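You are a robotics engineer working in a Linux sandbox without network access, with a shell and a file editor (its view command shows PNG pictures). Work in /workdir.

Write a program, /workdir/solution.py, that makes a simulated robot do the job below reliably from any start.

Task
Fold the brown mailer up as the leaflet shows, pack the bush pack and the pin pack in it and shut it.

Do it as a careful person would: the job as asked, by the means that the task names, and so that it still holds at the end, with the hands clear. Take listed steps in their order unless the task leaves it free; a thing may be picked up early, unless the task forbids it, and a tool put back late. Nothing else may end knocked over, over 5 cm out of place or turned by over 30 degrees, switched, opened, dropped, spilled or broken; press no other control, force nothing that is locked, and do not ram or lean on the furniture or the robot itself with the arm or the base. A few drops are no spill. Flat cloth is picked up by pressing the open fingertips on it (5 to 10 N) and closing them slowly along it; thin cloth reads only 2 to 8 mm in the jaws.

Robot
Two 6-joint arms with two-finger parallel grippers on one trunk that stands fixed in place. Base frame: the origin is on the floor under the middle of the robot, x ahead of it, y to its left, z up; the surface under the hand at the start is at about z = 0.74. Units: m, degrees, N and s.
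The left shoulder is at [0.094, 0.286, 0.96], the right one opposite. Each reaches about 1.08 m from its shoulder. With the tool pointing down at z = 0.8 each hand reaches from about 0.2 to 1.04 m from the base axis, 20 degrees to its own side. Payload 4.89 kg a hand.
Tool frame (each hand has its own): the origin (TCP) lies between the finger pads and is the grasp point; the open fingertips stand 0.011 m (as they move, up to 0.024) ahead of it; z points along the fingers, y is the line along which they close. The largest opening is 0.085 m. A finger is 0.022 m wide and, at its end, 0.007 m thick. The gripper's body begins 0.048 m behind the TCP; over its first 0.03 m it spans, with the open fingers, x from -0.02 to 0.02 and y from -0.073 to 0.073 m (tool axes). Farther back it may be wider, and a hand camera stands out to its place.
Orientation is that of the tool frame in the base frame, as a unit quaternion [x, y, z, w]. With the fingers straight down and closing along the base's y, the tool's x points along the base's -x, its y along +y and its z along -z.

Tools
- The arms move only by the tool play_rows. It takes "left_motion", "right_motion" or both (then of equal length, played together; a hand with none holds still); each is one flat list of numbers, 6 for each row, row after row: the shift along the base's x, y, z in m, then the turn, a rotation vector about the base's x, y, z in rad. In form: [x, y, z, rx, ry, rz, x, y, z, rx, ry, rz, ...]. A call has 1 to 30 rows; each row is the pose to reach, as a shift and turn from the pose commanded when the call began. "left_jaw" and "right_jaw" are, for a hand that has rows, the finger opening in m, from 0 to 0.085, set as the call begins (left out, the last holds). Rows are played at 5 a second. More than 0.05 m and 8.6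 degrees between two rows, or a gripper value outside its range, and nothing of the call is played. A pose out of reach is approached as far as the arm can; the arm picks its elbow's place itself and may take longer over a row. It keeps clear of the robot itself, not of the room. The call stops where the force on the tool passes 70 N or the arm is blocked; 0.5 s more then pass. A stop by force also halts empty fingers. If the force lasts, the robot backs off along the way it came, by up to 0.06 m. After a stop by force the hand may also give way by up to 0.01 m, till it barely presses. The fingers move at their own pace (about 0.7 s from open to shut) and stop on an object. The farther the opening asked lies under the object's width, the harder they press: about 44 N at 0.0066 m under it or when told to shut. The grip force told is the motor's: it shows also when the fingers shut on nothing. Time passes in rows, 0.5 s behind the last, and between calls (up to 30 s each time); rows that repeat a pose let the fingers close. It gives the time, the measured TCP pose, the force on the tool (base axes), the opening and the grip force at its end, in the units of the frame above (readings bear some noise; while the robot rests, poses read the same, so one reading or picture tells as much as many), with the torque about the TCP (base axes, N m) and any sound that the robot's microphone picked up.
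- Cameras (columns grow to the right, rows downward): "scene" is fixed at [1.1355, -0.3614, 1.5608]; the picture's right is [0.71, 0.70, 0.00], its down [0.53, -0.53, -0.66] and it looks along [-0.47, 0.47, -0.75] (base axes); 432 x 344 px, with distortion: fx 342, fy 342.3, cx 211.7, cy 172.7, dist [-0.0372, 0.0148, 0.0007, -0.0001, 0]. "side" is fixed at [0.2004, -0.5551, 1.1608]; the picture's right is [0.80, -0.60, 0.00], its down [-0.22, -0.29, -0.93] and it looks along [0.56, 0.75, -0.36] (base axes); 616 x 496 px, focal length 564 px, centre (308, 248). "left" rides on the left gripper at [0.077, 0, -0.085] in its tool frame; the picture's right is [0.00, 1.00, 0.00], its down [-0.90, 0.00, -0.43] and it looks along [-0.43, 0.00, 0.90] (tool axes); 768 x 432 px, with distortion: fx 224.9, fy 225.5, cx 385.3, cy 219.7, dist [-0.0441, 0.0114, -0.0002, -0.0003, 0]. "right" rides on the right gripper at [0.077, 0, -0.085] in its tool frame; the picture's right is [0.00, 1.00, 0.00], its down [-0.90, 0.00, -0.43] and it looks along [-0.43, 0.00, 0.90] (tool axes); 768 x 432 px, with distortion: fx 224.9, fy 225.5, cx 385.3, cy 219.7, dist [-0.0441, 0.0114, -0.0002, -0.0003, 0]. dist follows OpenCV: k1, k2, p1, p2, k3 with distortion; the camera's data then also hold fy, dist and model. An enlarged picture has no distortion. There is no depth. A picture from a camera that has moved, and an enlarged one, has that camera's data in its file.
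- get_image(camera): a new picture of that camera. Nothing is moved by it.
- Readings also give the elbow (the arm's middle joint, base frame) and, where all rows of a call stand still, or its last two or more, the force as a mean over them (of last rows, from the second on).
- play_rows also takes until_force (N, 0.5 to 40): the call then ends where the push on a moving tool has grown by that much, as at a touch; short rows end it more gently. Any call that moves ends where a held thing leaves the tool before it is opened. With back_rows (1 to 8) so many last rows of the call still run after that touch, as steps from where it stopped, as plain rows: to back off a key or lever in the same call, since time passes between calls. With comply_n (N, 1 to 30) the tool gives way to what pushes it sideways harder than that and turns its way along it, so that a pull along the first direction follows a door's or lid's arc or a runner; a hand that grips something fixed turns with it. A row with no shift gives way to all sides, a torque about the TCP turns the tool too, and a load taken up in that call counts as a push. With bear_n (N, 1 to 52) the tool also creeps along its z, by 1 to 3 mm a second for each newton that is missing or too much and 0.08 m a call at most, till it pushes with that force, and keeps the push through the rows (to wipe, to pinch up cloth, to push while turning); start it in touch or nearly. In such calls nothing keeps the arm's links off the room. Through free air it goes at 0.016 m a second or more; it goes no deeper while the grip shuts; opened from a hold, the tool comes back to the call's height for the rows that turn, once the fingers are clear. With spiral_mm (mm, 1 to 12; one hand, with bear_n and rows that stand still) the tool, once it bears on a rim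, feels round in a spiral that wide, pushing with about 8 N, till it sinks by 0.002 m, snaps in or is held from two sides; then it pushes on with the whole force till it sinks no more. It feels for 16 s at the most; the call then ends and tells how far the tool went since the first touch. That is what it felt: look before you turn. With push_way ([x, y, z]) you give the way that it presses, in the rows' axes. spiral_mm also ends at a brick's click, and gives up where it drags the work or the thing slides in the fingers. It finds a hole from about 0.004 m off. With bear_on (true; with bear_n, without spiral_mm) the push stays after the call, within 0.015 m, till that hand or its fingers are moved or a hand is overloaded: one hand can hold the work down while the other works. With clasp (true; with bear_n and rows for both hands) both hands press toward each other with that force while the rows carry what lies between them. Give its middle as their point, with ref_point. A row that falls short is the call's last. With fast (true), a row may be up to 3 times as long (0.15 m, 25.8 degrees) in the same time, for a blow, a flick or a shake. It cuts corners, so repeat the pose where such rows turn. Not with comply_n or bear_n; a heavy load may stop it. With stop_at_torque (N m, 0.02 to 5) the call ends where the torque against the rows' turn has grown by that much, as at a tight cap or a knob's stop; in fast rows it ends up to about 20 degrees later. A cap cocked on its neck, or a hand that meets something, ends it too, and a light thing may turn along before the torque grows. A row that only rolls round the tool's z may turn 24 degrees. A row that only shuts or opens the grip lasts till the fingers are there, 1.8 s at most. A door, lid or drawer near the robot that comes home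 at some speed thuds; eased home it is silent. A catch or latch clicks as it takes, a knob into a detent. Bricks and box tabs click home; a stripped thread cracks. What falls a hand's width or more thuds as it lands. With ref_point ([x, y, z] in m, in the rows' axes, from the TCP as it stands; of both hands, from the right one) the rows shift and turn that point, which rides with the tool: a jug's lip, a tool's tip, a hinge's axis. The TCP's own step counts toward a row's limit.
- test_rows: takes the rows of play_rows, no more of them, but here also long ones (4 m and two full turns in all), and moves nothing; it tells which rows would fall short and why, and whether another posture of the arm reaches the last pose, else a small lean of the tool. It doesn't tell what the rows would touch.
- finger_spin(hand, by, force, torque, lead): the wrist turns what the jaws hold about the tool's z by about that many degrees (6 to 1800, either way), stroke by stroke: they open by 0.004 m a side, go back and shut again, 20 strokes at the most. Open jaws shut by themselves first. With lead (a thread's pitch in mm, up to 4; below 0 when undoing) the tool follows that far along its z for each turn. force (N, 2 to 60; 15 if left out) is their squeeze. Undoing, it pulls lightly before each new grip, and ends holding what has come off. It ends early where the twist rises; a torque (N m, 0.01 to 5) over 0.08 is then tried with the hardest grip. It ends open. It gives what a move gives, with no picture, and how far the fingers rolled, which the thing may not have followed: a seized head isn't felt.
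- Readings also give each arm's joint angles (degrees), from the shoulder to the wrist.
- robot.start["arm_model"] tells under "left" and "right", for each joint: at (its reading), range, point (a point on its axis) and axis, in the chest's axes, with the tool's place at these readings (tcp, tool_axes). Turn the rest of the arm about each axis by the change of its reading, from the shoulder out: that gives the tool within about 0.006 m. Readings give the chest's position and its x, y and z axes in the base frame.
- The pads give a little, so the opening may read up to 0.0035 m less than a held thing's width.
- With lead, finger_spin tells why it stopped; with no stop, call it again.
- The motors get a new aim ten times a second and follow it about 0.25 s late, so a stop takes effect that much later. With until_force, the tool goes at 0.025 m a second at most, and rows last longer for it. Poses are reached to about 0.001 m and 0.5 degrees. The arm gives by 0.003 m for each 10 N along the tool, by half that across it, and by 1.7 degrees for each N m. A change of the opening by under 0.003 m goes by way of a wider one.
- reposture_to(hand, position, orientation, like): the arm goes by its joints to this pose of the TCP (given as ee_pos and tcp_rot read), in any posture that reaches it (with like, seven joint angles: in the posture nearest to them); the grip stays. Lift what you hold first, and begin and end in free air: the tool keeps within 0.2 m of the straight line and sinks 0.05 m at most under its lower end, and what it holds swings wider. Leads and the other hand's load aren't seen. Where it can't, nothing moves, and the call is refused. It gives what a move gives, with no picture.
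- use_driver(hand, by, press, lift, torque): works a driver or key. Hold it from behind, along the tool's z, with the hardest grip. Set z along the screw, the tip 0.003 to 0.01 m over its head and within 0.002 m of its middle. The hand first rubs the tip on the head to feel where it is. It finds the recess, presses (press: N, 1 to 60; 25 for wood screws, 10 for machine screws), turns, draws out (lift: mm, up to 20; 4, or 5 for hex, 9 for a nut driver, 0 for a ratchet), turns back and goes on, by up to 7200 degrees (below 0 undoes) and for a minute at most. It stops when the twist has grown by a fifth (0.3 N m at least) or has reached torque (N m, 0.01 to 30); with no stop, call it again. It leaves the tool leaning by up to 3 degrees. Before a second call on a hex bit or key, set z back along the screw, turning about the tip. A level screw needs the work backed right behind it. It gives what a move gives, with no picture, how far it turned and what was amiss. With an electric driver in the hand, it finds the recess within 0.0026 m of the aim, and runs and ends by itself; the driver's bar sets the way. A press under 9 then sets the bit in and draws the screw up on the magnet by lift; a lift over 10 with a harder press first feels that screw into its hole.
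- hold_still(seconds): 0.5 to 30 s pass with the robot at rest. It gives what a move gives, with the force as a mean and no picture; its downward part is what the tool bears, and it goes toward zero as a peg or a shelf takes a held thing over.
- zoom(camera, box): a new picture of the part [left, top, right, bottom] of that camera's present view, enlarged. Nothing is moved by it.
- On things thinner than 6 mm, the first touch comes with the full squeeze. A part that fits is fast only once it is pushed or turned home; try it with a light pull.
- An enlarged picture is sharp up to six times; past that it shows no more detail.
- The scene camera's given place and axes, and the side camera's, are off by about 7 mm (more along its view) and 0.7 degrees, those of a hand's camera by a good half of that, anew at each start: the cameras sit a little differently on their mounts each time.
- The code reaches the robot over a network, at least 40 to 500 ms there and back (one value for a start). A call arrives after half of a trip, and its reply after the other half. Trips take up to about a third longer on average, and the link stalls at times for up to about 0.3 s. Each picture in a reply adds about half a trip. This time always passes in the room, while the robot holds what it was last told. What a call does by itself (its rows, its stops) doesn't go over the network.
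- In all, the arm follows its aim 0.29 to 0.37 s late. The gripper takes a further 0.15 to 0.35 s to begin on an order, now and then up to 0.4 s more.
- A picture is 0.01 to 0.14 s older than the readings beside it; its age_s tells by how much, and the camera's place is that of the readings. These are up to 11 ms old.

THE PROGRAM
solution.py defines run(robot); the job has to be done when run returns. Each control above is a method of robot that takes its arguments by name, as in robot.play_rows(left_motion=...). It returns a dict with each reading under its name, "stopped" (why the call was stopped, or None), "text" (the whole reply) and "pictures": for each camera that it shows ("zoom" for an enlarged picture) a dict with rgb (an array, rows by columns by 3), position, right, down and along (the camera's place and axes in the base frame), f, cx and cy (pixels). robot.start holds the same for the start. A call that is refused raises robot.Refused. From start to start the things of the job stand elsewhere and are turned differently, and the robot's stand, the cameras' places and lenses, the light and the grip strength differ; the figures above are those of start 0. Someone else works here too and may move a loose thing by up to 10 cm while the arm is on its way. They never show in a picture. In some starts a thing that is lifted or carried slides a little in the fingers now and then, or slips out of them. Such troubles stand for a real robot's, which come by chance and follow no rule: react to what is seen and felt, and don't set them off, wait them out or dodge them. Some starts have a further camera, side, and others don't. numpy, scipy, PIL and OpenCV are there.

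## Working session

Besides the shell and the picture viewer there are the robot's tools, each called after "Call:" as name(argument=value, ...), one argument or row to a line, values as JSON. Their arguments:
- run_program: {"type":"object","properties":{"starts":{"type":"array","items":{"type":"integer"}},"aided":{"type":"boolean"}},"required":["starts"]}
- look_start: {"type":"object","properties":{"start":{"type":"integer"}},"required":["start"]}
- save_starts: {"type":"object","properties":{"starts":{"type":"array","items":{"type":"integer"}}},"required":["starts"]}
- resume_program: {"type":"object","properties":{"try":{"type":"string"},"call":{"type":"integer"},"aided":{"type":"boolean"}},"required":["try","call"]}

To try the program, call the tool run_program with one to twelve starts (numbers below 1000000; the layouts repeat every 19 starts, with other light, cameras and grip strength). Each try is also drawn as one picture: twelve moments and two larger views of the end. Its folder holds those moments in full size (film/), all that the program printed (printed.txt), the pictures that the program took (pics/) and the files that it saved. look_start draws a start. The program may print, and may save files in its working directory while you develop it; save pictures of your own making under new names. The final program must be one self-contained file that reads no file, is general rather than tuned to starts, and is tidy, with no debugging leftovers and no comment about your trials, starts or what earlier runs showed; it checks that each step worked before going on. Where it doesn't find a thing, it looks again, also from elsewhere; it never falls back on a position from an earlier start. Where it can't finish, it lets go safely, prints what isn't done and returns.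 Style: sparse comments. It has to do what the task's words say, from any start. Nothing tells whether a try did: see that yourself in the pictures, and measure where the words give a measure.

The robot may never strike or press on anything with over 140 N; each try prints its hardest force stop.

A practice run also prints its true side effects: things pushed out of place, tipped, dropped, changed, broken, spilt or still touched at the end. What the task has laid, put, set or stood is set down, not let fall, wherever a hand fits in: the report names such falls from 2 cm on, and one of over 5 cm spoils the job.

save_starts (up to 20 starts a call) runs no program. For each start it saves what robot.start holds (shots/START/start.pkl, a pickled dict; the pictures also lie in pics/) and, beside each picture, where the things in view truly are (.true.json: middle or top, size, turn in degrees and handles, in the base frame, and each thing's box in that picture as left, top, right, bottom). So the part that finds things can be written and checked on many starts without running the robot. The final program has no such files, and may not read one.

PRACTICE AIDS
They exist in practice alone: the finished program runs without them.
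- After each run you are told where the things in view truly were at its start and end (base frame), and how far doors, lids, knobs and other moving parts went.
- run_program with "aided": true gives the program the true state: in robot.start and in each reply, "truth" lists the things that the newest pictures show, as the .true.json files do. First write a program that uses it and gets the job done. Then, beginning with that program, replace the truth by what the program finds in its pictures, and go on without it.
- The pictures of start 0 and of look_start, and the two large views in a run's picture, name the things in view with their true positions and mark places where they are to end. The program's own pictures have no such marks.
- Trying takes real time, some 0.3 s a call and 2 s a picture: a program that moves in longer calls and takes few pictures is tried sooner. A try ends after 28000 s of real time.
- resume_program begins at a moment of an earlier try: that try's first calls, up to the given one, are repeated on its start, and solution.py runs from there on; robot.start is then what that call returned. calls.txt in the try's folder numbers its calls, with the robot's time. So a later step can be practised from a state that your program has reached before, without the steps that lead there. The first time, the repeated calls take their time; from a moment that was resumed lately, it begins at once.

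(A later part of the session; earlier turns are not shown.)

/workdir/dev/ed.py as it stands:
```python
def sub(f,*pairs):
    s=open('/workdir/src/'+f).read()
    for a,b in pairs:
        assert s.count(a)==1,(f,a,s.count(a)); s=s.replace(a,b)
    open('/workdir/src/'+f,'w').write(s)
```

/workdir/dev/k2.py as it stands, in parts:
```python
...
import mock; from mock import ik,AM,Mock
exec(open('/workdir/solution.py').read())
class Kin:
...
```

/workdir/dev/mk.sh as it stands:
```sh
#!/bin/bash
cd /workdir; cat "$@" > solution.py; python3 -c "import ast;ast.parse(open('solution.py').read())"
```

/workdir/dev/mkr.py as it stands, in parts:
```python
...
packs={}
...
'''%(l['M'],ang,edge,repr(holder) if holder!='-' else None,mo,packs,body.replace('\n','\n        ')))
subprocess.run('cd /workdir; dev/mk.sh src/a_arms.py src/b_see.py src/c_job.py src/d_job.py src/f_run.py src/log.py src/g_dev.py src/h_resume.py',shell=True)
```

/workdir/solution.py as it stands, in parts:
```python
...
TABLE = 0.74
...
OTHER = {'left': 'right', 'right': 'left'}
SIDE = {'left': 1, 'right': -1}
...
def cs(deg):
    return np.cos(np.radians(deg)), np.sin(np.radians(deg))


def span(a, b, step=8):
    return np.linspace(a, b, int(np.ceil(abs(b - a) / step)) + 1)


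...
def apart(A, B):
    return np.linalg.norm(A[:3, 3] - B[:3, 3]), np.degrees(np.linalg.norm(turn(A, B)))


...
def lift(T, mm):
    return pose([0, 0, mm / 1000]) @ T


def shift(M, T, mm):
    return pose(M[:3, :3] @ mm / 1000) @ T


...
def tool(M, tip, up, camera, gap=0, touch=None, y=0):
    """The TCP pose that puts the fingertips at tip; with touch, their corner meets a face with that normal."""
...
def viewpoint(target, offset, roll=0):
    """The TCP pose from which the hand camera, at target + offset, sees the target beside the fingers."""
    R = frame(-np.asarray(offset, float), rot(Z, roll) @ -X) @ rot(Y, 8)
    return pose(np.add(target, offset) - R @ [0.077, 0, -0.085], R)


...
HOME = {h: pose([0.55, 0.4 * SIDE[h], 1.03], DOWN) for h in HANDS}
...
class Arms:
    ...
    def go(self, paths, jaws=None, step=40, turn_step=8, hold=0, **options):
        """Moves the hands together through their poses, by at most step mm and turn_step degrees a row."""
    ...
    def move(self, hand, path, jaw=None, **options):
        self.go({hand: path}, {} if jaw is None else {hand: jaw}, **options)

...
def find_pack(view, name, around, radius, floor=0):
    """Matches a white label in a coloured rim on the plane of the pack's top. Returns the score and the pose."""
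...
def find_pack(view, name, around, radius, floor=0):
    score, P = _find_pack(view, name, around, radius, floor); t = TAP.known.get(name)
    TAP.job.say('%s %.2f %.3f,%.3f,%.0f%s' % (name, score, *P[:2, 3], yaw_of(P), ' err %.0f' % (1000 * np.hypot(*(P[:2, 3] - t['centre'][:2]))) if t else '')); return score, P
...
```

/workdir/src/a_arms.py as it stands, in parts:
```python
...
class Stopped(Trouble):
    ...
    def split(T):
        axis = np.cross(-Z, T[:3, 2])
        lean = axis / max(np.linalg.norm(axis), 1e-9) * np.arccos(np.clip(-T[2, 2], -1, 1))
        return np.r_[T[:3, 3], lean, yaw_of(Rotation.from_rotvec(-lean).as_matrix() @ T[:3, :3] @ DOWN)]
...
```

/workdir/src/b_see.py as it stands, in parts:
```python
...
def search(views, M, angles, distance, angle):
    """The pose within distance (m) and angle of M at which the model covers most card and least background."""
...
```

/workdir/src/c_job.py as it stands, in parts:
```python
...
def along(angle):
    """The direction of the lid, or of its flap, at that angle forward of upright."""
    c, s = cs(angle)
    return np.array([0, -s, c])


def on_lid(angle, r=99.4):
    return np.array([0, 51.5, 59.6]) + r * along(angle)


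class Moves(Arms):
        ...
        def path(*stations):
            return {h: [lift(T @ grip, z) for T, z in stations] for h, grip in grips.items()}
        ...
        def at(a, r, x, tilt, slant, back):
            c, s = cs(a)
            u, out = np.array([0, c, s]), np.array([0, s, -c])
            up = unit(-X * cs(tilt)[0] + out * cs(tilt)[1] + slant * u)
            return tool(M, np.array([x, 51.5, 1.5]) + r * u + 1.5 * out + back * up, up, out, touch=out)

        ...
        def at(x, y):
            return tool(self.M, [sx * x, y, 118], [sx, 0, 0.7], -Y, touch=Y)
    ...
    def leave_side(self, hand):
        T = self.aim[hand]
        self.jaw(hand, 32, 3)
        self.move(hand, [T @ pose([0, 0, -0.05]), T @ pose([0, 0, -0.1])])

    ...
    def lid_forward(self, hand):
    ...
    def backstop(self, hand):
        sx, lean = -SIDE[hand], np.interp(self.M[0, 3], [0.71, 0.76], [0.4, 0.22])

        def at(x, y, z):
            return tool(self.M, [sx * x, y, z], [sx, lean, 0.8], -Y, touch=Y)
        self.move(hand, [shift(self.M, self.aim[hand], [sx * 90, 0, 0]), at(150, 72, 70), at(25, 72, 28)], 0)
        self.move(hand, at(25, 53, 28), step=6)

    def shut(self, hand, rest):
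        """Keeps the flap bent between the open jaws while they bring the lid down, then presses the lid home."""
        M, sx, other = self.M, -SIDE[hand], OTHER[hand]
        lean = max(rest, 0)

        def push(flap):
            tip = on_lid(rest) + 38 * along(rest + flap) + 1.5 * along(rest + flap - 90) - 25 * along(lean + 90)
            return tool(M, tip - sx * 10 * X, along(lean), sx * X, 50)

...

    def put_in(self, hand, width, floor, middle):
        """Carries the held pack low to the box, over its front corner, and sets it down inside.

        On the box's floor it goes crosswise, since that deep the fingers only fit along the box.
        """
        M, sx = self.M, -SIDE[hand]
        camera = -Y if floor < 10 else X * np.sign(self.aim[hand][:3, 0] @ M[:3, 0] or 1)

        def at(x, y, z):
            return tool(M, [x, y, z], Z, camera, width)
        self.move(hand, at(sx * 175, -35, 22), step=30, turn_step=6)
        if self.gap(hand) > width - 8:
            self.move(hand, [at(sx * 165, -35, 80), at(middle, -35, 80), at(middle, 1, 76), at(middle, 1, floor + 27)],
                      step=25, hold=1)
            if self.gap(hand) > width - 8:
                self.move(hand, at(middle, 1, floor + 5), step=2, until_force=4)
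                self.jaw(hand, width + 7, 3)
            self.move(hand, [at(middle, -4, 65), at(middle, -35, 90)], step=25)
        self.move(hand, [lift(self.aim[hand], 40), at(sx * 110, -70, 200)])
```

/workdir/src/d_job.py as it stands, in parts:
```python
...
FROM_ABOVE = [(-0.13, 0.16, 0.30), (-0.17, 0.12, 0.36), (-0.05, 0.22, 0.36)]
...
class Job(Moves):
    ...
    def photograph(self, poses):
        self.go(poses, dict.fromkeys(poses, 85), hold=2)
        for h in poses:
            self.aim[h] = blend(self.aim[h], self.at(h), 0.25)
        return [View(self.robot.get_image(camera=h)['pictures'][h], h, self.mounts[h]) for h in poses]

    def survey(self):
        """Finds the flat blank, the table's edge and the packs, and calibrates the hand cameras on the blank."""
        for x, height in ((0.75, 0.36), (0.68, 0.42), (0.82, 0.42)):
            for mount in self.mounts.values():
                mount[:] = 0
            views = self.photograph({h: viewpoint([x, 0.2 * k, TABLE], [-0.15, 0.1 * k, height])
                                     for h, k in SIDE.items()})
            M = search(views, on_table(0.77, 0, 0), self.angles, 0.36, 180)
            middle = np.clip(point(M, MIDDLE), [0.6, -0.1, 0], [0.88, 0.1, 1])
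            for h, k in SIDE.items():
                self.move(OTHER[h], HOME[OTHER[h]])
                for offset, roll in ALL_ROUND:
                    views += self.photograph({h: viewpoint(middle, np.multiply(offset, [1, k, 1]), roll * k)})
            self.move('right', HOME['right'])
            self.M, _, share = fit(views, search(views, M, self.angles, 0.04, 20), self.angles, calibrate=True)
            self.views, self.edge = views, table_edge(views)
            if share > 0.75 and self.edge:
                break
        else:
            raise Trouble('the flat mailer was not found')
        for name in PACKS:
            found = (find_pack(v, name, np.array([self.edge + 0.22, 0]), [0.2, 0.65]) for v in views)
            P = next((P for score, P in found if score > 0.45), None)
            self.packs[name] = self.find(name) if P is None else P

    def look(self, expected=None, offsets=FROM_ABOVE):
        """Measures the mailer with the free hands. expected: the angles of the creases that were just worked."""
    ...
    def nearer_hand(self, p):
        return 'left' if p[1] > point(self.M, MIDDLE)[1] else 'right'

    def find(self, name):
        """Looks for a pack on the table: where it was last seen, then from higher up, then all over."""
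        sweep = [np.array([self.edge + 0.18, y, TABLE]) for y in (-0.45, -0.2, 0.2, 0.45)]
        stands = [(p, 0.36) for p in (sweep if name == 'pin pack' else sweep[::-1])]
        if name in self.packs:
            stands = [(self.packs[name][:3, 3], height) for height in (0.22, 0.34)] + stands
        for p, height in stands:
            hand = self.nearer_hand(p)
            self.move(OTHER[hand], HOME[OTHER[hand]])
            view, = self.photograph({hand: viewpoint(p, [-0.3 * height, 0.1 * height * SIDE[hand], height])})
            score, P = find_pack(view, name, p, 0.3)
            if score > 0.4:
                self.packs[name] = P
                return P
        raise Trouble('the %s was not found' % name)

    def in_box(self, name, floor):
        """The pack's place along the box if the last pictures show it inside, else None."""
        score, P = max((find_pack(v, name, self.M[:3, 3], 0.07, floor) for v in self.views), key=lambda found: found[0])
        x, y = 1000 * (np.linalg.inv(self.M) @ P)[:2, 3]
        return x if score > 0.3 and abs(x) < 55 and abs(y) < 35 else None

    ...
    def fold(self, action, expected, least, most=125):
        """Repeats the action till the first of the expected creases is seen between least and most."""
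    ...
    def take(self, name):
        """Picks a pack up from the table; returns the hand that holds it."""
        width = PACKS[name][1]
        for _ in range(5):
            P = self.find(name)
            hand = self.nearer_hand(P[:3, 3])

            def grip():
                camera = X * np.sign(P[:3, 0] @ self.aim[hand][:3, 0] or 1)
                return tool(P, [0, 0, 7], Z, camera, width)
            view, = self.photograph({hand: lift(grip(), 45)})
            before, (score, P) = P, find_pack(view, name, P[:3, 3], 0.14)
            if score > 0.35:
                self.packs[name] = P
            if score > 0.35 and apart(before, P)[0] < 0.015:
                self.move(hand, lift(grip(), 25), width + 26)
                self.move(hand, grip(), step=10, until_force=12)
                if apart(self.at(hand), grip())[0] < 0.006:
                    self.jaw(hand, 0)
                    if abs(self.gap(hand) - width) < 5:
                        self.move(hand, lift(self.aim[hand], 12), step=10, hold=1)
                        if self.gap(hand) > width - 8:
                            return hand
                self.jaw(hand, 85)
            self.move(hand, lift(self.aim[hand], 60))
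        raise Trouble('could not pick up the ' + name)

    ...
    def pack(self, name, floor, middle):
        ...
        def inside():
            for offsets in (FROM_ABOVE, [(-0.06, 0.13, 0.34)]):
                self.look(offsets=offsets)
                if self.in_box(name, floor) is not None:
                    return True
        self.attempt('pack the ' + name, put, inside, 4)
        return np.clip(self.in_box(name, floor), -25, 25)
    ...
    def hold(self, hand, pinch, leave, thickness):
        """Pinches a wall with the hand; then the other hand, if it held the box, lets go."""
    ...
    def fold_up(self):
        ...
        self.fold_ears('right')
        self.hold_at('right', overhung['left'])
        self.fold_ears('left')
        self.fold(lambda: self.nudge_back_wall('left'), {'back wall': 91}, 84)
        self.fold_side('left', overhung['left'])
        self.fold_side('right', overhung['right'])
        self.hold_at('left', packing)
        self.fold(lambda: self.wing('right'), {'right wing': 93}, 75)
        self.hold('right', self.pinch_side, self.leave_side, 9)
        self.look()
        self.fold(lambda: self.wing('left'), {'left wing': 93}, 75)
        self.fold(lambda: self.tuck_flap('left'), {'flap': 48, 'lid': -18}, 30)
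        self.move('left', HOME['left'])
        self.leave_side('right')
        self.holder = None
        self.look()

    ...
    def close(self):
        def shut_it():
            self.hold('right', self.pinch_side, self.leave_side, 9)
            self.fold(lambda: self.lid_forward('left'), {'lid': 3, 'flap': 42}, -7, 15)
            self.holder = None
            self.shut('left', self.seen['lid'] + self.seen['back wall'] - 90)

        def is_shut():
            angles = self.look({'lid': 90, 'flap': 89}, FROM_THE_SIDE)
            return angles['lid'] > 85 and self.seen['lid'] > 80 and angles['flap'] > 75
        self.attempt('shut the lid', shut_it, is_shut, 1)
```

```bash
cd /workdir; python3 - <<'E'
import sys; sys.path.insert(0,'dev')
from ed import sub
s=open('src/c_job.py').read()
a=s.index("    def shut(self, hand, rest):"); b=s.index("    def put_in(self")
new='''    def over_lid(self, hand, y, z, gap):
        return tool(self.M, [SIDE[hand] * 10, y, z], Z, -SIDE[hand] * X, gap)

    def tuck_in(self, hand, rest, pinched):
        """Keeps the flap bent between the open jaws while they bring the lid down from its angle of rest."""
        M, sx, other = self.M, -SIDE[hand], OTHER[hand]
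        lean = max(rest, 0)

        def push(flap):
            tip = on_lid(rest) + 38 * along(rest + flap) + 1.5 * along(rest + flap - 90) - 25 * along(lean + 90)
            return tool(M, tip - sx * 10 * X, along(lean), sx * X, 50)

        def straddle(lid, flap, tilt):
            corner = on_lid(lid) + 1.5 * (along(lid - 90) + along(lid + flap - 90)) / (1 + cs(flap)[0])
            legs = np.column_stack([along(lid), along(lid + flap)])[1:]
            r = np.linalg.solve(legs, 34 * along(tilt + 90)[1:])[0]
            return tool(M, corner - r * along(lid) + 17 * along(tilt + 90) - sx * 10 * X, along(tilt), sx * X, 34)
        self.move(hand, [lift(push(25), 60), push(25)], 50)
        self.move(hand, [push(a) for a in span(25, 110, 6)], hold=1)
        self.move(hand, [straddle(rest, 120, lean)] * 4, 34)
        if pinched:
            self.leave_side(other)
            self.backstop(other)
        self.move(hand, [straddle(a, 120, np.interp(a, [rest, 65], [lean, 35])) for a in span(rest, 65, 3)], hold=1)
        self.move(hand, [straddle(65 + 7 * t, 120 - 20 * t, 35 - 35 * t) for t in np.linspace(0, 1, 11)], hold=1)
        self.move(hand, [self.over_lid(hand, -45, 82, 60)] * 3, 60)
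        self.move(hand, self.over_lid(hand, -45, 60, 60), step=4, hold=1)
        self.move(hand, self.over_lid(hand, -45, 85, 60), step=10)
        self.move(hand, [self.over_lid(hand, -35, 85, 0)] * 4, 0)

    def press_home(self, hand):
        """Presses the lid down, pushes the front wall in against the backstop and presses the lid again."""
        M, sx, other = self.M, -SIDE[hand], OTHER[hand]

        def above(z):
            return self.over_lid(hand, -35, z, 0)

        def front(y, z):
            return tool(M, [-sx * 25, y, z], [0, -0.35, 1], sx * X, touch=-Y)

        def press_lid():
            self.move(hand, above(56), step=4, hold=8)
            self.move(hand, above(70), step=3)
        press_lid()
        self.move(hand, [front(-78, 80), front(-78, 48)], step=15)
        self.move(hand, front(-51, 48), step=4, hold=3)
        self.move(hand, front(-66, 48), step=4)
        self.move(hand, [front(-70, 100), above(100), above(75)], step=20)
        press_lid()
        T = self.aim[other]
        self.go({hand: above(200), other: [shift(M, T, [-sx * 130, 12, 40]), shift(M, T, [-sx * 150, -60, 150])]})

'''
open('src/c_job.py','w').write(s[:a]+new+s[b:])
sub('d_job.py',
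("""            self.hold('right', self.pinch_side, self.leave_side, 9)
            self.fold(lambda: self.lid_forward('left'), {'lid': 3, 'flap': 42}, -7, 15)
            self.holder = None
            self.shut('left', self.seen['lid'] + self.seen['back wall'] - 90)
""","""            wide_open = self.seen['lid'] < 12
            if wide_open:
                if not self.holder:
                    self.hold('right', self.pinch_side, self.leave_side, 9)
                self.fold(lambda: self.lid_forward('left'), {'lid': 3, 'flap': 42}, -7, 15)
            else:
                self.move('left', HOME['left'])
                self.backstop('right')
            self.holder = None
            rest = self.seen['lid'] + self.seen['back wall'] - 90
            if rest < 58:
                self.tuck_in('left', rest, wide_open)
            else:
                self.move('left', self.over_lid('left', -35, 130, 0), 0)
            self.press_home('left')
"""),
("""shut_it, is_shut, 1)""","""shut_it, is_shut, 4)"""),
("""            found = (find_pack(v, name, np.array([self.edge + 0.22, 0]), [0.2, 0.65]) for v in views)
            P = next((P for score, P in found if score > 0.45), None)
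            self.packs[name] = self.find(name) if P is None else P
""","""            if not self.spot(name):
                self.find(name)
"""),
('''    def find(self, name):
        """Looks for a pack on the table: where it was last seen, then from higher up, then all over."""
        sweep = [np.array([self.edge + 0.18, y, TABLE]) for y in (-0.45, -0.2, 0.2, 0.45)]
        stands = [(p, 0.36) for p in (sweep if name == 'pin pack' else sweep[::-1])]
        if name in self.packs:
            stands = [(self.packs[name][:3, 3], height) for height in (0.22, 0.34)] + stands
        for p, height in stands:
            hand = self.nearer_hand(p)
            self.move(OTHER[hand], HOME[OTHER[hand]])
            view, = self.photograph({hand: viewpoint(p, [-0.3 * height, 0.1 * height * SIDE[hand], height])})
''','''    def spot(self, name):
        """Notes where the last pictures show the pack on the table, if they do."""
        for view in self.views:
            score, P = find_pack(view, name, np.array([self.edge + 0.22, 0]), [0.2, 0.65])
            if score > 0.45:
                self.packs[name] = P
                return True

    def find(self, name):
        """Looks for a pack on the table: where it was last seen, then all over; from above and, for glare, aslant."""
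        close, high, aslant = (-0.07, 0.02, 0.22), (-0.11, 0.04, 0.35), (-0.24, 0, 0.32)
        sweep = [np.array([self.edge + 0.18, y, TABLE]) for y in (-0.45, -0.2, 0.2, 0.45)]
        stands = [(p, offset) for offset in (high, aslant) for p in sweep]
        if name in self.packs:
            stands = [(self.packs[name][:3, 3], offset) for offset in (close, high, aslant)] + stands
        for p, (x, y, z) in stands:
            hand = self.nearer_hand(p)
            self.move(OTHER[hand], HOME[OTHER[hand]])
            view, = self.photograph({hand: viewpoint(p, [x, y * SIDE[hand], z])})
'''),
("""        for _ in range(5):
            P = self.find(name)
            hand""","""        for again in range(5):
            before, P = self.packs[name], self.find(name)
            hand"""),
("""            before, (score, P) = P, find_pack(view, name, P[:3, 3], 0.14)
            if score > 0.35:
                self.packs[name] = P
            if score > 0.35 and apart(before, P)[0] < 0.015:
""","""            score, close_up = find_pack(view, name, P[:3, 3], 0.14)
            if score > 0.35:
                before, P = P, close_up
                self.packs[name] = P
            if (score > 0.35 or again) and apart(before, P)[0] < 0.015:
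"""),
("""            for offsets in (FROM_ABOVE, [(-0.06, 0.13, 0.34)]):
                self.look(offsets=offsets)
                if self.in_box(name, floor) is not None:
                    return True
""","""            for first in FROM_ABOVE[0], (-0.06, 0.13, 0.34), FROM_ABOVE[2]:
                self.look(offsets=[first] + FROM_ABOVE[1:])
                if self.in_box(name, floor) is not None:
                    return True
                self.spot(name)
"""))
E
cat > dev/sab.py <<'E'
# appends to a resume build: the first tuck_in lets the flap go too early, to practise the second attempt
import re,sys
s=open('/workdir/solution.py').read()
a=s.index("    def tuck_in("); b=s.index("    def press_home(")
t=s[a:b].replace('def tuck_in','def bad').replace('65]','50]').replace('65, 3','50, 3').replace('65 + 7 * t, 120 - 20 * t','50 + 22 * t * t, 120 - 60 * t')
s+='\nclass Job(Job):\n    spoil = %s\n'%sys.argv[1]+t+'''    def tuck_in(s, *a):
        s.spoil -= 1
        return s.bad(*a) if s.spoil >= 0 else super().tuck_in(*a)
'''
open('/workdir/solution.py','w').write(s)
E
python3 dev/lg.py 039_start275 264 269 v | cut -c1-100; python3 dev/mkr.py 039_start275 264 - 'self.look(); self.close()'; python3 dev/sab.py 2; python3 -c "import solution"
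```

```text
264 put_in bw=85 fw=90 llw=96 lwt=93 l=-18 rbe=89 rfe=89 riw=87 rlw=93 row=90 rwt=92 tf=48  r p110,-
265 photograph lfe=89 liw=86 low=90  l p-129,-18,274 F-1,-1,-1 g85.1 r p130,-14,273 F-1,0,-0 g85.3 
266 photograph*get_   
267 photograph*get_   
267 # look 0.659,0.079,-90.1 err 1.0,-0.1,-0.1 q 0.98 bw=91/85 fw=91/88
267 # pin pack 0.81 0.663,0.077,-90 err 2
267 # pin pack 0.77 0.661,0.077,-90 err 1
267 # pin pack 0.81 0.663,0.077,-90 err 2
267 # pin pack 0.77 0.661,0.077,-90 err 1
268 hold   l p-320,-110,292 F0,-1,0 g85.1 
269 pinch_side   r p84,-48,96 F0,-1,0 g32.4 
```

Call:
resume_program(
  try="039_start275",
  call=264,
  aided=true,
)

```text
start 275: the program ran to its end; ended at 952 s after 85 calls; force stops 0; side effects: none; picture: runs/044_start275/film.png
truly, at the start (base frame, m): brown mailer middle [0.802, 0.097, 0.741], turned -5.0 degrees; bush pack middle [0.652, 0.462, 0.748], turned 94.0 degrees; brown mailer inside top [0.802, 0.101, 0.743], turned -5.0 degrees; pin pack middle [0.692, -0.061, 0.748], turned 148.0 degrees; brown mailer left front ear middle [0.687, 0.028, 0.741], turned to -0.0 degrees (shut 90.0, open 0.0); brown mailer left lid wing middle [0.719, 0.265, 0.741], turned to 0.0 degrees (shut 90.0, open 0.0); brown mailer front wall middle [0.794, 0.017, 0.741], turned to 0.0 degrees (shut 90.0, open 0.0); brown mailer left back ear middle [0.702, 0.185, 0.741], turned to 0.0 degrees (shut 90.0, open 0.0); brown mailer left outer wall middle [0.685, 0.108, 0.741], turned to -0.0 degrees (shut 90.0, open 0.0); brown mailer left wall top middle [0.652, 0.111, 0.741], turned to -0.0 degrees (shut 90.0, open 0.0); brown mailer left inner wall middle [0.621, 0.114, 0.741], turned to -0.0 degrees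 (shut 90.0, open 0.0); brown mailer tuck flap middle [0.824, 0.33, 0.741], turned to -0.0 degrees (shut 90.0, open 0.0); brown mailer lid middle [0.817, 0.256, 0.741], turned to -0.0 degrees (shut 90.0, open 0.0); brown mailer right front ear middle [0.901, 0.008, 0.741], turned to -0.0 degrees (shut 90.0, open 0.0); brown mailer back wall middle [0.809, 0.177, 0.741], turned to -0.0 degrees (shut 90.0, open 0.0); brown mailer right outer wall middle [0.919, 0.086, 0.741], turned to -0.0 degrees (shut 90.0, open 0.0)
truly, at the end (base frame, m): brown mailer middle [0.665, 0.082, 0.741], turned -101.0 degrees; bush pack middle [0.67, 0.081, 0.751], turned 170.0 degrees; brown mailer inside top [0.669, 0.081, 0.743], turned -101.0 degrees; pin pack middle [0.671, 0.08, 0.767], turned 79.0 degrees; brown mailer left wall top middle [0.681, 0.166, 0.8], turned to 83.7 degrees (shut 90.0, open 0.0); brown mailer right wall top middle [0.649, -0.002, 0.8], turned to 83.8 degrees (shut 90.0, open 0.0); brown mailer left outer wall middle [0.682, 0.169, 0.771], turned to 89.5 degrees (shut 90.0, open 0.0); brown mailer right back ear middle [0.678, -0.007, 0.769], turned to 89.6 degrees (shut 90.0, open 0.0); brown mailer left inner wall middle [0.68, 0.162, 0.772], turned to 95.6 degrees (shut 90.0, open 0.0); brown mailer left front ear middle [0.653, 0.171, 0.769], turned to 89.5 degrees (shut 90.0, open 0.0); brown mailer left lid wing middle [0.682, 0.156, 0.776], turned to 92.5 degrees (shut 90.0, open 0.0); brown mailer right outer wall middle [0.648, -0.005, 0.771], turned to 89.6 degrees (shut 90.0, open 0.0); brown mailer left back ear middle [0.71, 0.16, 0.769], turned to 89.4 degrees (shut 90.0, open 0.0); brown mailer right inner wall middle [0.65, 0.002, 0.772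], turned to 95.4 degrees (shut 90.0, open 0.0); brown mailer right lid wing middle [0.654, 0.007, 0.776], turned to 94.5 degrees (shut 90.0, open 0.0); brown mailer right front ear middle [0.621, 0.004, 0.769], turned to 89.5 degrees (shut 90.0, open 0.0)
truly, parts that move: brown mailer left front ear turns from 90 (shut) to 0 (open) degrees: -0 at the start, -43 to 150.5 on the way, 89.5 at the end; brown mailer left lid wing turns from 90 (shut) to 0 (open) degrees: 0 at the start, 0 to 159.7 on the way, 92.5 at the end; brown mailer front wall turns from 90 (shut) to 0 (open) degrees: 0 at the start, -0.1 to 152.4 on the way, 91.3 at the end; brown mailer left back ear turns from 90 (shut) to 0 (open) degrees: 0 at the start, -66.5 to 148.1 on the way, 89.4 at the end; brown mailer left outer wall turns from 90 (shut) to 0 (open) degrees: -0 at the start, -1.8 to 90.4 on the way, 89.5 at the end; brown mailer left wall top turns from 90 (shut) to 0 (open) degrees: -0 at the start, -0 to 99.2 on the way, 83.7 at the end; brown mailer left inner wall turns from 90 (shut) to 0 (open) degrees: -0 at the start, -0 to 109.5 on the way, 95.6 at the end; brown mailer tuck flap turns from 90 (shut) to 0 (open) degrees: -0 at the start, -4.6 to 116.7 on the way, 86 at the end
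retry 37 shut the lid
retry 61 shut the lid
```

```bash
cd /workdir; python3 dev/lg.py 044_start275 11 90 | cut -c1-190
```

```text
11 photograph bw=91 fw=90 lfe=89 liw=96 l=3 rbe=90 rfe=90 riw=97 rlw=95 row=90 rwt=83 tf=41 bro[.659,.079,.742] -90 
12 photograph*get_  bro[.659,.079,.741] -90 
12 # look 0.658,0.078,-90.0 err 0.6,-0.6,0.0 q 0.88 bw=91/91 fw=91/87 l=3/3 f=40/40
13 bad llw=93 bro[.659,.079,.742] -90 pin[.662,.079,.767] 89 
14 bad lwt=83 l=5 tf=105 bro[.659,.079,.741] -90 l p9,31,169 F0,-2,4 g50.7 
15 bad tf=116  l p10,28,166 F-1,-2,3 g33.9 
16 leave_side  bus[.661,.079,.751] -180 
17 leave_side  bus[.662,.079,.751] -180 
18 backstop lbe=90  
20 bad l=48 bro[.66,.079,.741] -90 pin[.662,.078,.767] 89 l p10,-33,119 F1,-1,4 g34.8 
21 bad l=69 tf=69 bro[.657,.078,.741] -90 pin[.66,.078,.767] 89 bus[.66,.079,.751] -180 
22 bad l=67 bro[.652,.078,.741] -90 pin[.655,.077,.767] 89 bus[.655,.078,.751] 180 
23 bad l=84 tf=59  l p9,-45,82 F-0,2,6 g61.7 e-1,0,4 
24 bad l=65  
25 bad bw=89 l=76 tf=69 bro[.659,.078,.741] -91 pin[.663,.077,.767] 89 bus[.663,.078,.751] 180 
26 press_lid bw=91 l=87 tf=39 bro[.66,.078,.741] -91 l p10,-37,87 F-2,-6,18 g0.1 e-0,-2,7 
27 press_lid l=82 tf=56  
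28 press_home l=51 tf=69 bro[.66,.078,.741] -90 
29 press_home l=48 tf=92 pin[.664,.077,.767] 89 bus[.664,.078,.751] -180 
30 press_home l=52 tf=74  
31 press_home bw=83 l=38 tf=114 bro[.657,.08,.744] -92 t2 pin[.662,.079,.769] 87 t2 bus[.661,.08,.753] 178 t2 l p11,-36,102 F0,-4,7 g0.1 e1,-1,4 
32 press_lid l=51 tf=111 bro[.655,.08,.75] -93 t10 pin[.663,.079,.775] 86 t10 bus[.66,.08,.759] 177 t10 l p11,-36,94 F-2,-18,30 g0.1 e1,-2,14 
33 press_lid  bro[.654,.081,.752] -94 t12 pin[.663,.08,.776] 85 t12 bus[.66,.081,.76] 176 t12 l p10,-35,97 F-0,-5,7 g0.1 e0,0,3 
34 press_home l=40 tf=64 bro[.661,.081,.741] -94 pin[.665,.08,.767] 86 bus[.665,.081,.751] 177 
35 photograph low=90  
37 # look 0.661,0.080,-93.8 err 1.2,-0.1,0.2 q 0.97 bw=91/82 fw=91/92 l=41/41 f=65/65
37 # RETRY shut the lid
40 backstop  bro[.657,.081,.741] -95 pin[.662,.08,.767] 85 bus[.661,.081,.751] 176 
41 bad  pin[.661,.08,.767] 85 
42 bad l=46 tf=100 bro[.658,.082,.741] -95 pin[.662,.081,.767] 85 bus[.662,.082,.751] 176 l p9,-18,145 F2,-2,2 g50.4 
43 bad tf=111 bro[.658,.081,.741] -95 pin[.662,.08,.767] 85 bus[.662,.081,.751] 176 l p10,-20,140 F-0,-3,2 g34.7 
44 bad l=60  l p10,-32,118 F-1,-4,0 g34.7 
45 bad l=78 tf=69 bro[.657,.081,.741] -95 bus[.661,.081,.751] 176 
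46 bad bw=87 l=74  
47 bad bw=91 l=85 tf=60  l p11,-45,82 F2,0,4 g61.3 
48 bad l=67  
49 bad l=75 riw=95 tf=69 bro[.661,.081,.741] -94 pin[.666,.08,.767] 85 bus[.665,.081,.751] 176 
50 press_lid l=87 tf=39  l p10,-36,88 F-1,-3,17 g0.0 e0,-2,8 
51 press_lid l=82 tf=56  
52 press_home l=68 tf=71 bus[.666,.081,.751] 176 
53 press_home l=62 tf=99 bro[.665,.081,.741] -95 pin[.67,.08,.767] 85 bus[.669,.081,.751] 176 l p25,-68,69 F0,-9,2 g0.0 
54 press_home l=54 tf=76 bro[.662,.081,.741] -95 pin[.667,.08,.767] 85 bus[.666,.081,.751] 176 
55 press_home bw=83 l=38 tf=113 bro[.659,.084,.744] -97 t3 pin[.665,.082,.769] 82 t3 bus[.664,.083,.753] 173 t3 l p9,-36,103 F-1,-4,7 g0.0 e-1,-1,4 
56 press_lid l=51 bro[.657,.083,.75] -97 t10 pin[.666,.081,.775] 82 t10 bus[.662,.082,.759] 173 t10 l p11,-37,95 F-4,-18,32 g0.0 e1,-2,15 
57 press_lid tf=111 bro[.655,.083,.752] -98 t12 pin[.665,.081,.776] 82 t12 bus[.662,.083,.76] 173 t12 l p10,-36,97 F-1,-6,8 g0.0 e0,-1,3 
58 press_home l=42 tf=64 bro[.665,.082,.741] -101 pin[.67,.08,.767] 79 bus[.67,.081,.751] 170 
61 # look 0.665,0.081,-100.8 err 1.0,0.5,0.2 q 0.99 bw=91/83 fw=91/92 l=42/42 f=65/65
61 # RETRY shut the lid
64 backstop  bro[.662,.083,.741] -102 pin[.667,.081,.767] 78 bus[.667,.082,.751] 169 
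66 tuck_in l=47 tf=100 pin[.668,.081,.767] 78 
67 tuck_in tf=112  
68 tuck_in l=72 tf=108 bro[.663,.082,.741] -101 pin[.668,.08,.767] 78 bus[.667,.081,.751] 169 
69 tuck_in l=78 tf=96 bro[.662,.082,.741] -102 pin[.667,.08,.767] 78 bus[.667,.082,.751] 169 
70 tuck_in bw=86 bro[.661,.083,.741] -102 pin[.667,.081,.767] 78 bus[.666,.082,.751] 169 
71 tuck_in l=94 tf=85  
74 press_lid l=97 tf=82  l p10,-35,80 F0,1,4 g0.2 
77 press_home bw=89 l=93 tf=86 bro[.666,.082,.741] -100 pin[.672,.08,.767] 80 bus[.671,.081,.751] 170 l p25,-66,68 F1,-4,0 g0.2 
78 press_home  bro[.665,.082,.741] -101 pin[.671,.08,.767] 79 bus[.67,.081,.751] 170 
80 press_lid   l p10,-35,81 F0,0,3 g0.2 
85 # look 0.665,0.081,-100.8 err 1.1,0.0,0.2 q 0.94 bw=91/89 fw=91/92 l=88/88 f=89/89
```

```bash
cd /workdir; python3 - <<'E'
import re,glob
for d in sum([sorted(glob.glob('runs/%s_start*'%k)) for k in ('037','039','044')],[]):
    L=open(d+'/log.txt').read().split('\n')
    P=[l for l in L if 'press_lid' in l]
    out=[re.search(r'F(\S+)',l.split('|')[1]).group(1).split(',')[2]+'/'+re.search(r' e(\S+)',l).group(1).split(',')[2] for l in P[::2]]
    tr=[]
    for k in ('lwt','rwt'):
        last=None; seq=[]
        for l in L:
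            m=re.search(r'\b%s=(-?\d+)'%k,l.split('|')[0])
            if not m or l.split()[1]=='#': continue
            v=int(m.group(1)); w=l.split()[2].rstrip(':').split('/')[-1]
            if 'press_ridge' in w: seq=[]; last=v; start=v
            elif last is not None and abs(v-last)>=2: seq.append('%s:%d'%(w,v)); last=v
        tr.append('%s %s %s'%(k,start if last and d[5:8]!='044' else '',' '.join(seq[:4])))
    print(d[5:].replace('_start',' '),*out,'|',*tr)
E
```

```text
037 247 | lwt 95 put_in:87 rwt 95 leave_side:93 put_in:87
037 248 | lwt 94  rwt 95 leave_side:93
037 249 | lwt 92 put_in:89 rwt 94 leave_side:92 put_in:89
037 252 | lwt 93  rwt 94 leave_side:92
037 253 | lwt 95  rwt 94 leave_side:92
037 255 | lwt 94 tuck_flap:92 put_in:88 rwt 89 leave_side:87
037 256 | lwt 94 put_in:92 rwt 95 leave_side:93 pinch_side:91
037 258 | lwt 95 lid_forward:93 rwt 95 leave_side:93
037 261 | lwt 95 tuck_flap:92 rwt 90 
037 264 | lwt 95 lid_forward:93 rwt 94 lid_forward:92
037 265 | lwt 94 lid_forward:92 rwt 95 leave_side:93
039 270 1.1/1.6 1.9/0.9 | lwt 94  rwt 95 leave_side:93
039 272 3.5/1.3 2.1/1.1 | lwt 95 tuck_flap:93 rwt 94 leave_side:92
039 274 4.1/0.8 1.9/1.0 | lwt 94 lid_forward:92 rwt 95 leave_side:93
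039 275 3.4/1.0 2.9/0.9 | lwt 94  rwt 94 leave_side:92
039 284 2.0/1.1 1.4/0.9 | lwt 91  rwt 91 leave_side:89
044 275 17.7/7.4 29.7/14.1 16.8/7.6 31.9/14.8 3.6/0.5 2.7/0.9 | lwt   rwt  
```

```bash
cd /workdir; python3 - <<'E'
import sys; sys.path.insert(0,'dev')
from ed import sub
sub('c_job.py',
('''        """Presses the lid down, pushes the front wall in against the backstop and presses the lid again."""
''','''        """Presses the lid down; if it goes in, pushes the front wall against the backstop and presses again."""
'''),
("""            self.move(hand, above(70), step=3)
        press_lid()
        self.move(hand, [front(-78, 80), front(-78, 48)], step=15)
        self.move(hand, front(-51, 48), step=4, hold=3)
        self.move(hand, front(-66, 48), step=4)
        self.move(hand, [front(-70, 100), above(100), above(75)], step=20)
        press_lid()
""","""            short = self.at(hand)[2, 3] - above(56)[2, 3]
            self.move(hand, above(70), step=3)
            return short < 0.0045
        if press_lid():
            self.move(hand, [front(-78, 80), front(-78, 48)], step=15)
            self.move(hand, front(-51, 48), step=4, hold=3)
            self.move(hand, front(-66, 48), step=4)
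            self.move(hand, [front(-70, 100), above(100), above(75)], step=20)
            press_lid()
"""))
E
python3 dev/lg.py 039_start284 262 268 v | cut -c1-70
python3 dev/mkr.py 039_start284 264 - 'global find_pack
self.look(); real = find_pack
find_pack = lambda *a: (0, real(*a)[1])
try: self.find("bush pack")
except Trouble as e: print("blind search:", e)
find_pack = lambda *a: (0, real(*a)[1]) if a[3] == 0.14 else real(*a)
self.fill(); self.close()'; python3 dev/sab.py 1; python3 -c "import solution"
```

```text
262 leave_side bw=84 fw=90 lfe=89 liw=89 lwt=90 l=-17 rbe=89 rfe=89 ri
263 leave_side llw=93 tf=48  r p85,-74,151 F-0,0,-1 g32.3 
264 photograph low=90  l p-130,-14,274 F0,1,0 g85.4 r p128,-17,272 F-0
265 photograph*get_   
266 photograph*get_   
266 # look 0.768,0.081,-89.7 err 0.3,-1.2,0.3 q 0.97 bw=90/84 fw=85/88
267 find lbe=89  r p479,-220,291 F-0,0,0 g85.3 
268 photograph   l p-347,54,148 F-0,-1,-0 g85.4 
```

```bash
cd /workdir; ls; ls dev; cat dev/mkf.sh; cat dev/mkd.sh; wc -l src/*.py
```

```text
dev
pics
runs
shots
solution.py
src
start0
crop.py
dbg.py
ds.py
e1.py
e10.py
e11.py
e12.py
e13.py
e2.py
e3.py
e4.py
e5.py
e6.py
e7.py
e8.py
e9.py
ed.py
edge0.py
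final_042.py
gl.py
gl2.py
k1.py
k2.py
k3.py
k4.py
k5.py
lg.py
lib0.py
lib1.py
mk.sh
mk_mock.py
mka.sh
mkd.sh
mkf.sh
mkr.py
mock.py
mounts.pkl
p1.py
p2.py
p3.py
p4.py
p5.py
p6.py
pr.py
rs.py
sab.py
t.py
t1.py
t2.py
t3.py
t4.py
t5.py
t6.py
t7.py
tuck.py
vis.py
cd /workdir; dev/mk.sh src/a_arms.py src/b_see.py src/c_job.py src/d_job.py src/f_run.py
cd /workdir; dev/mk.sh src/a_arms.py src/b_see.py src/c_job.py src/d_job.py src/f_run.py src/log.py src/g_dev.py
   197 src/a_arms.py
   274 src/b_see.py
   272 src/b_see_042.py
   341 src/c_job.py
   308 src/c_job_031.py
   315 src/c_job_033.py
   332 src/c_job_039.py
   332 src/c_job_042.py
   126 src/d_aided.py
   411 src/d_job.py
   367 src/d_job_033.py
   384 src/d_job_039.py
   390 src/d_job_042.py
    12 src/e_aided.py
    32 src/e_probe.py
    17 src/f_run.py
    30 src/g_dev.py
    16 src/h_resume.py
    38 src/log.py
  4194 total
```

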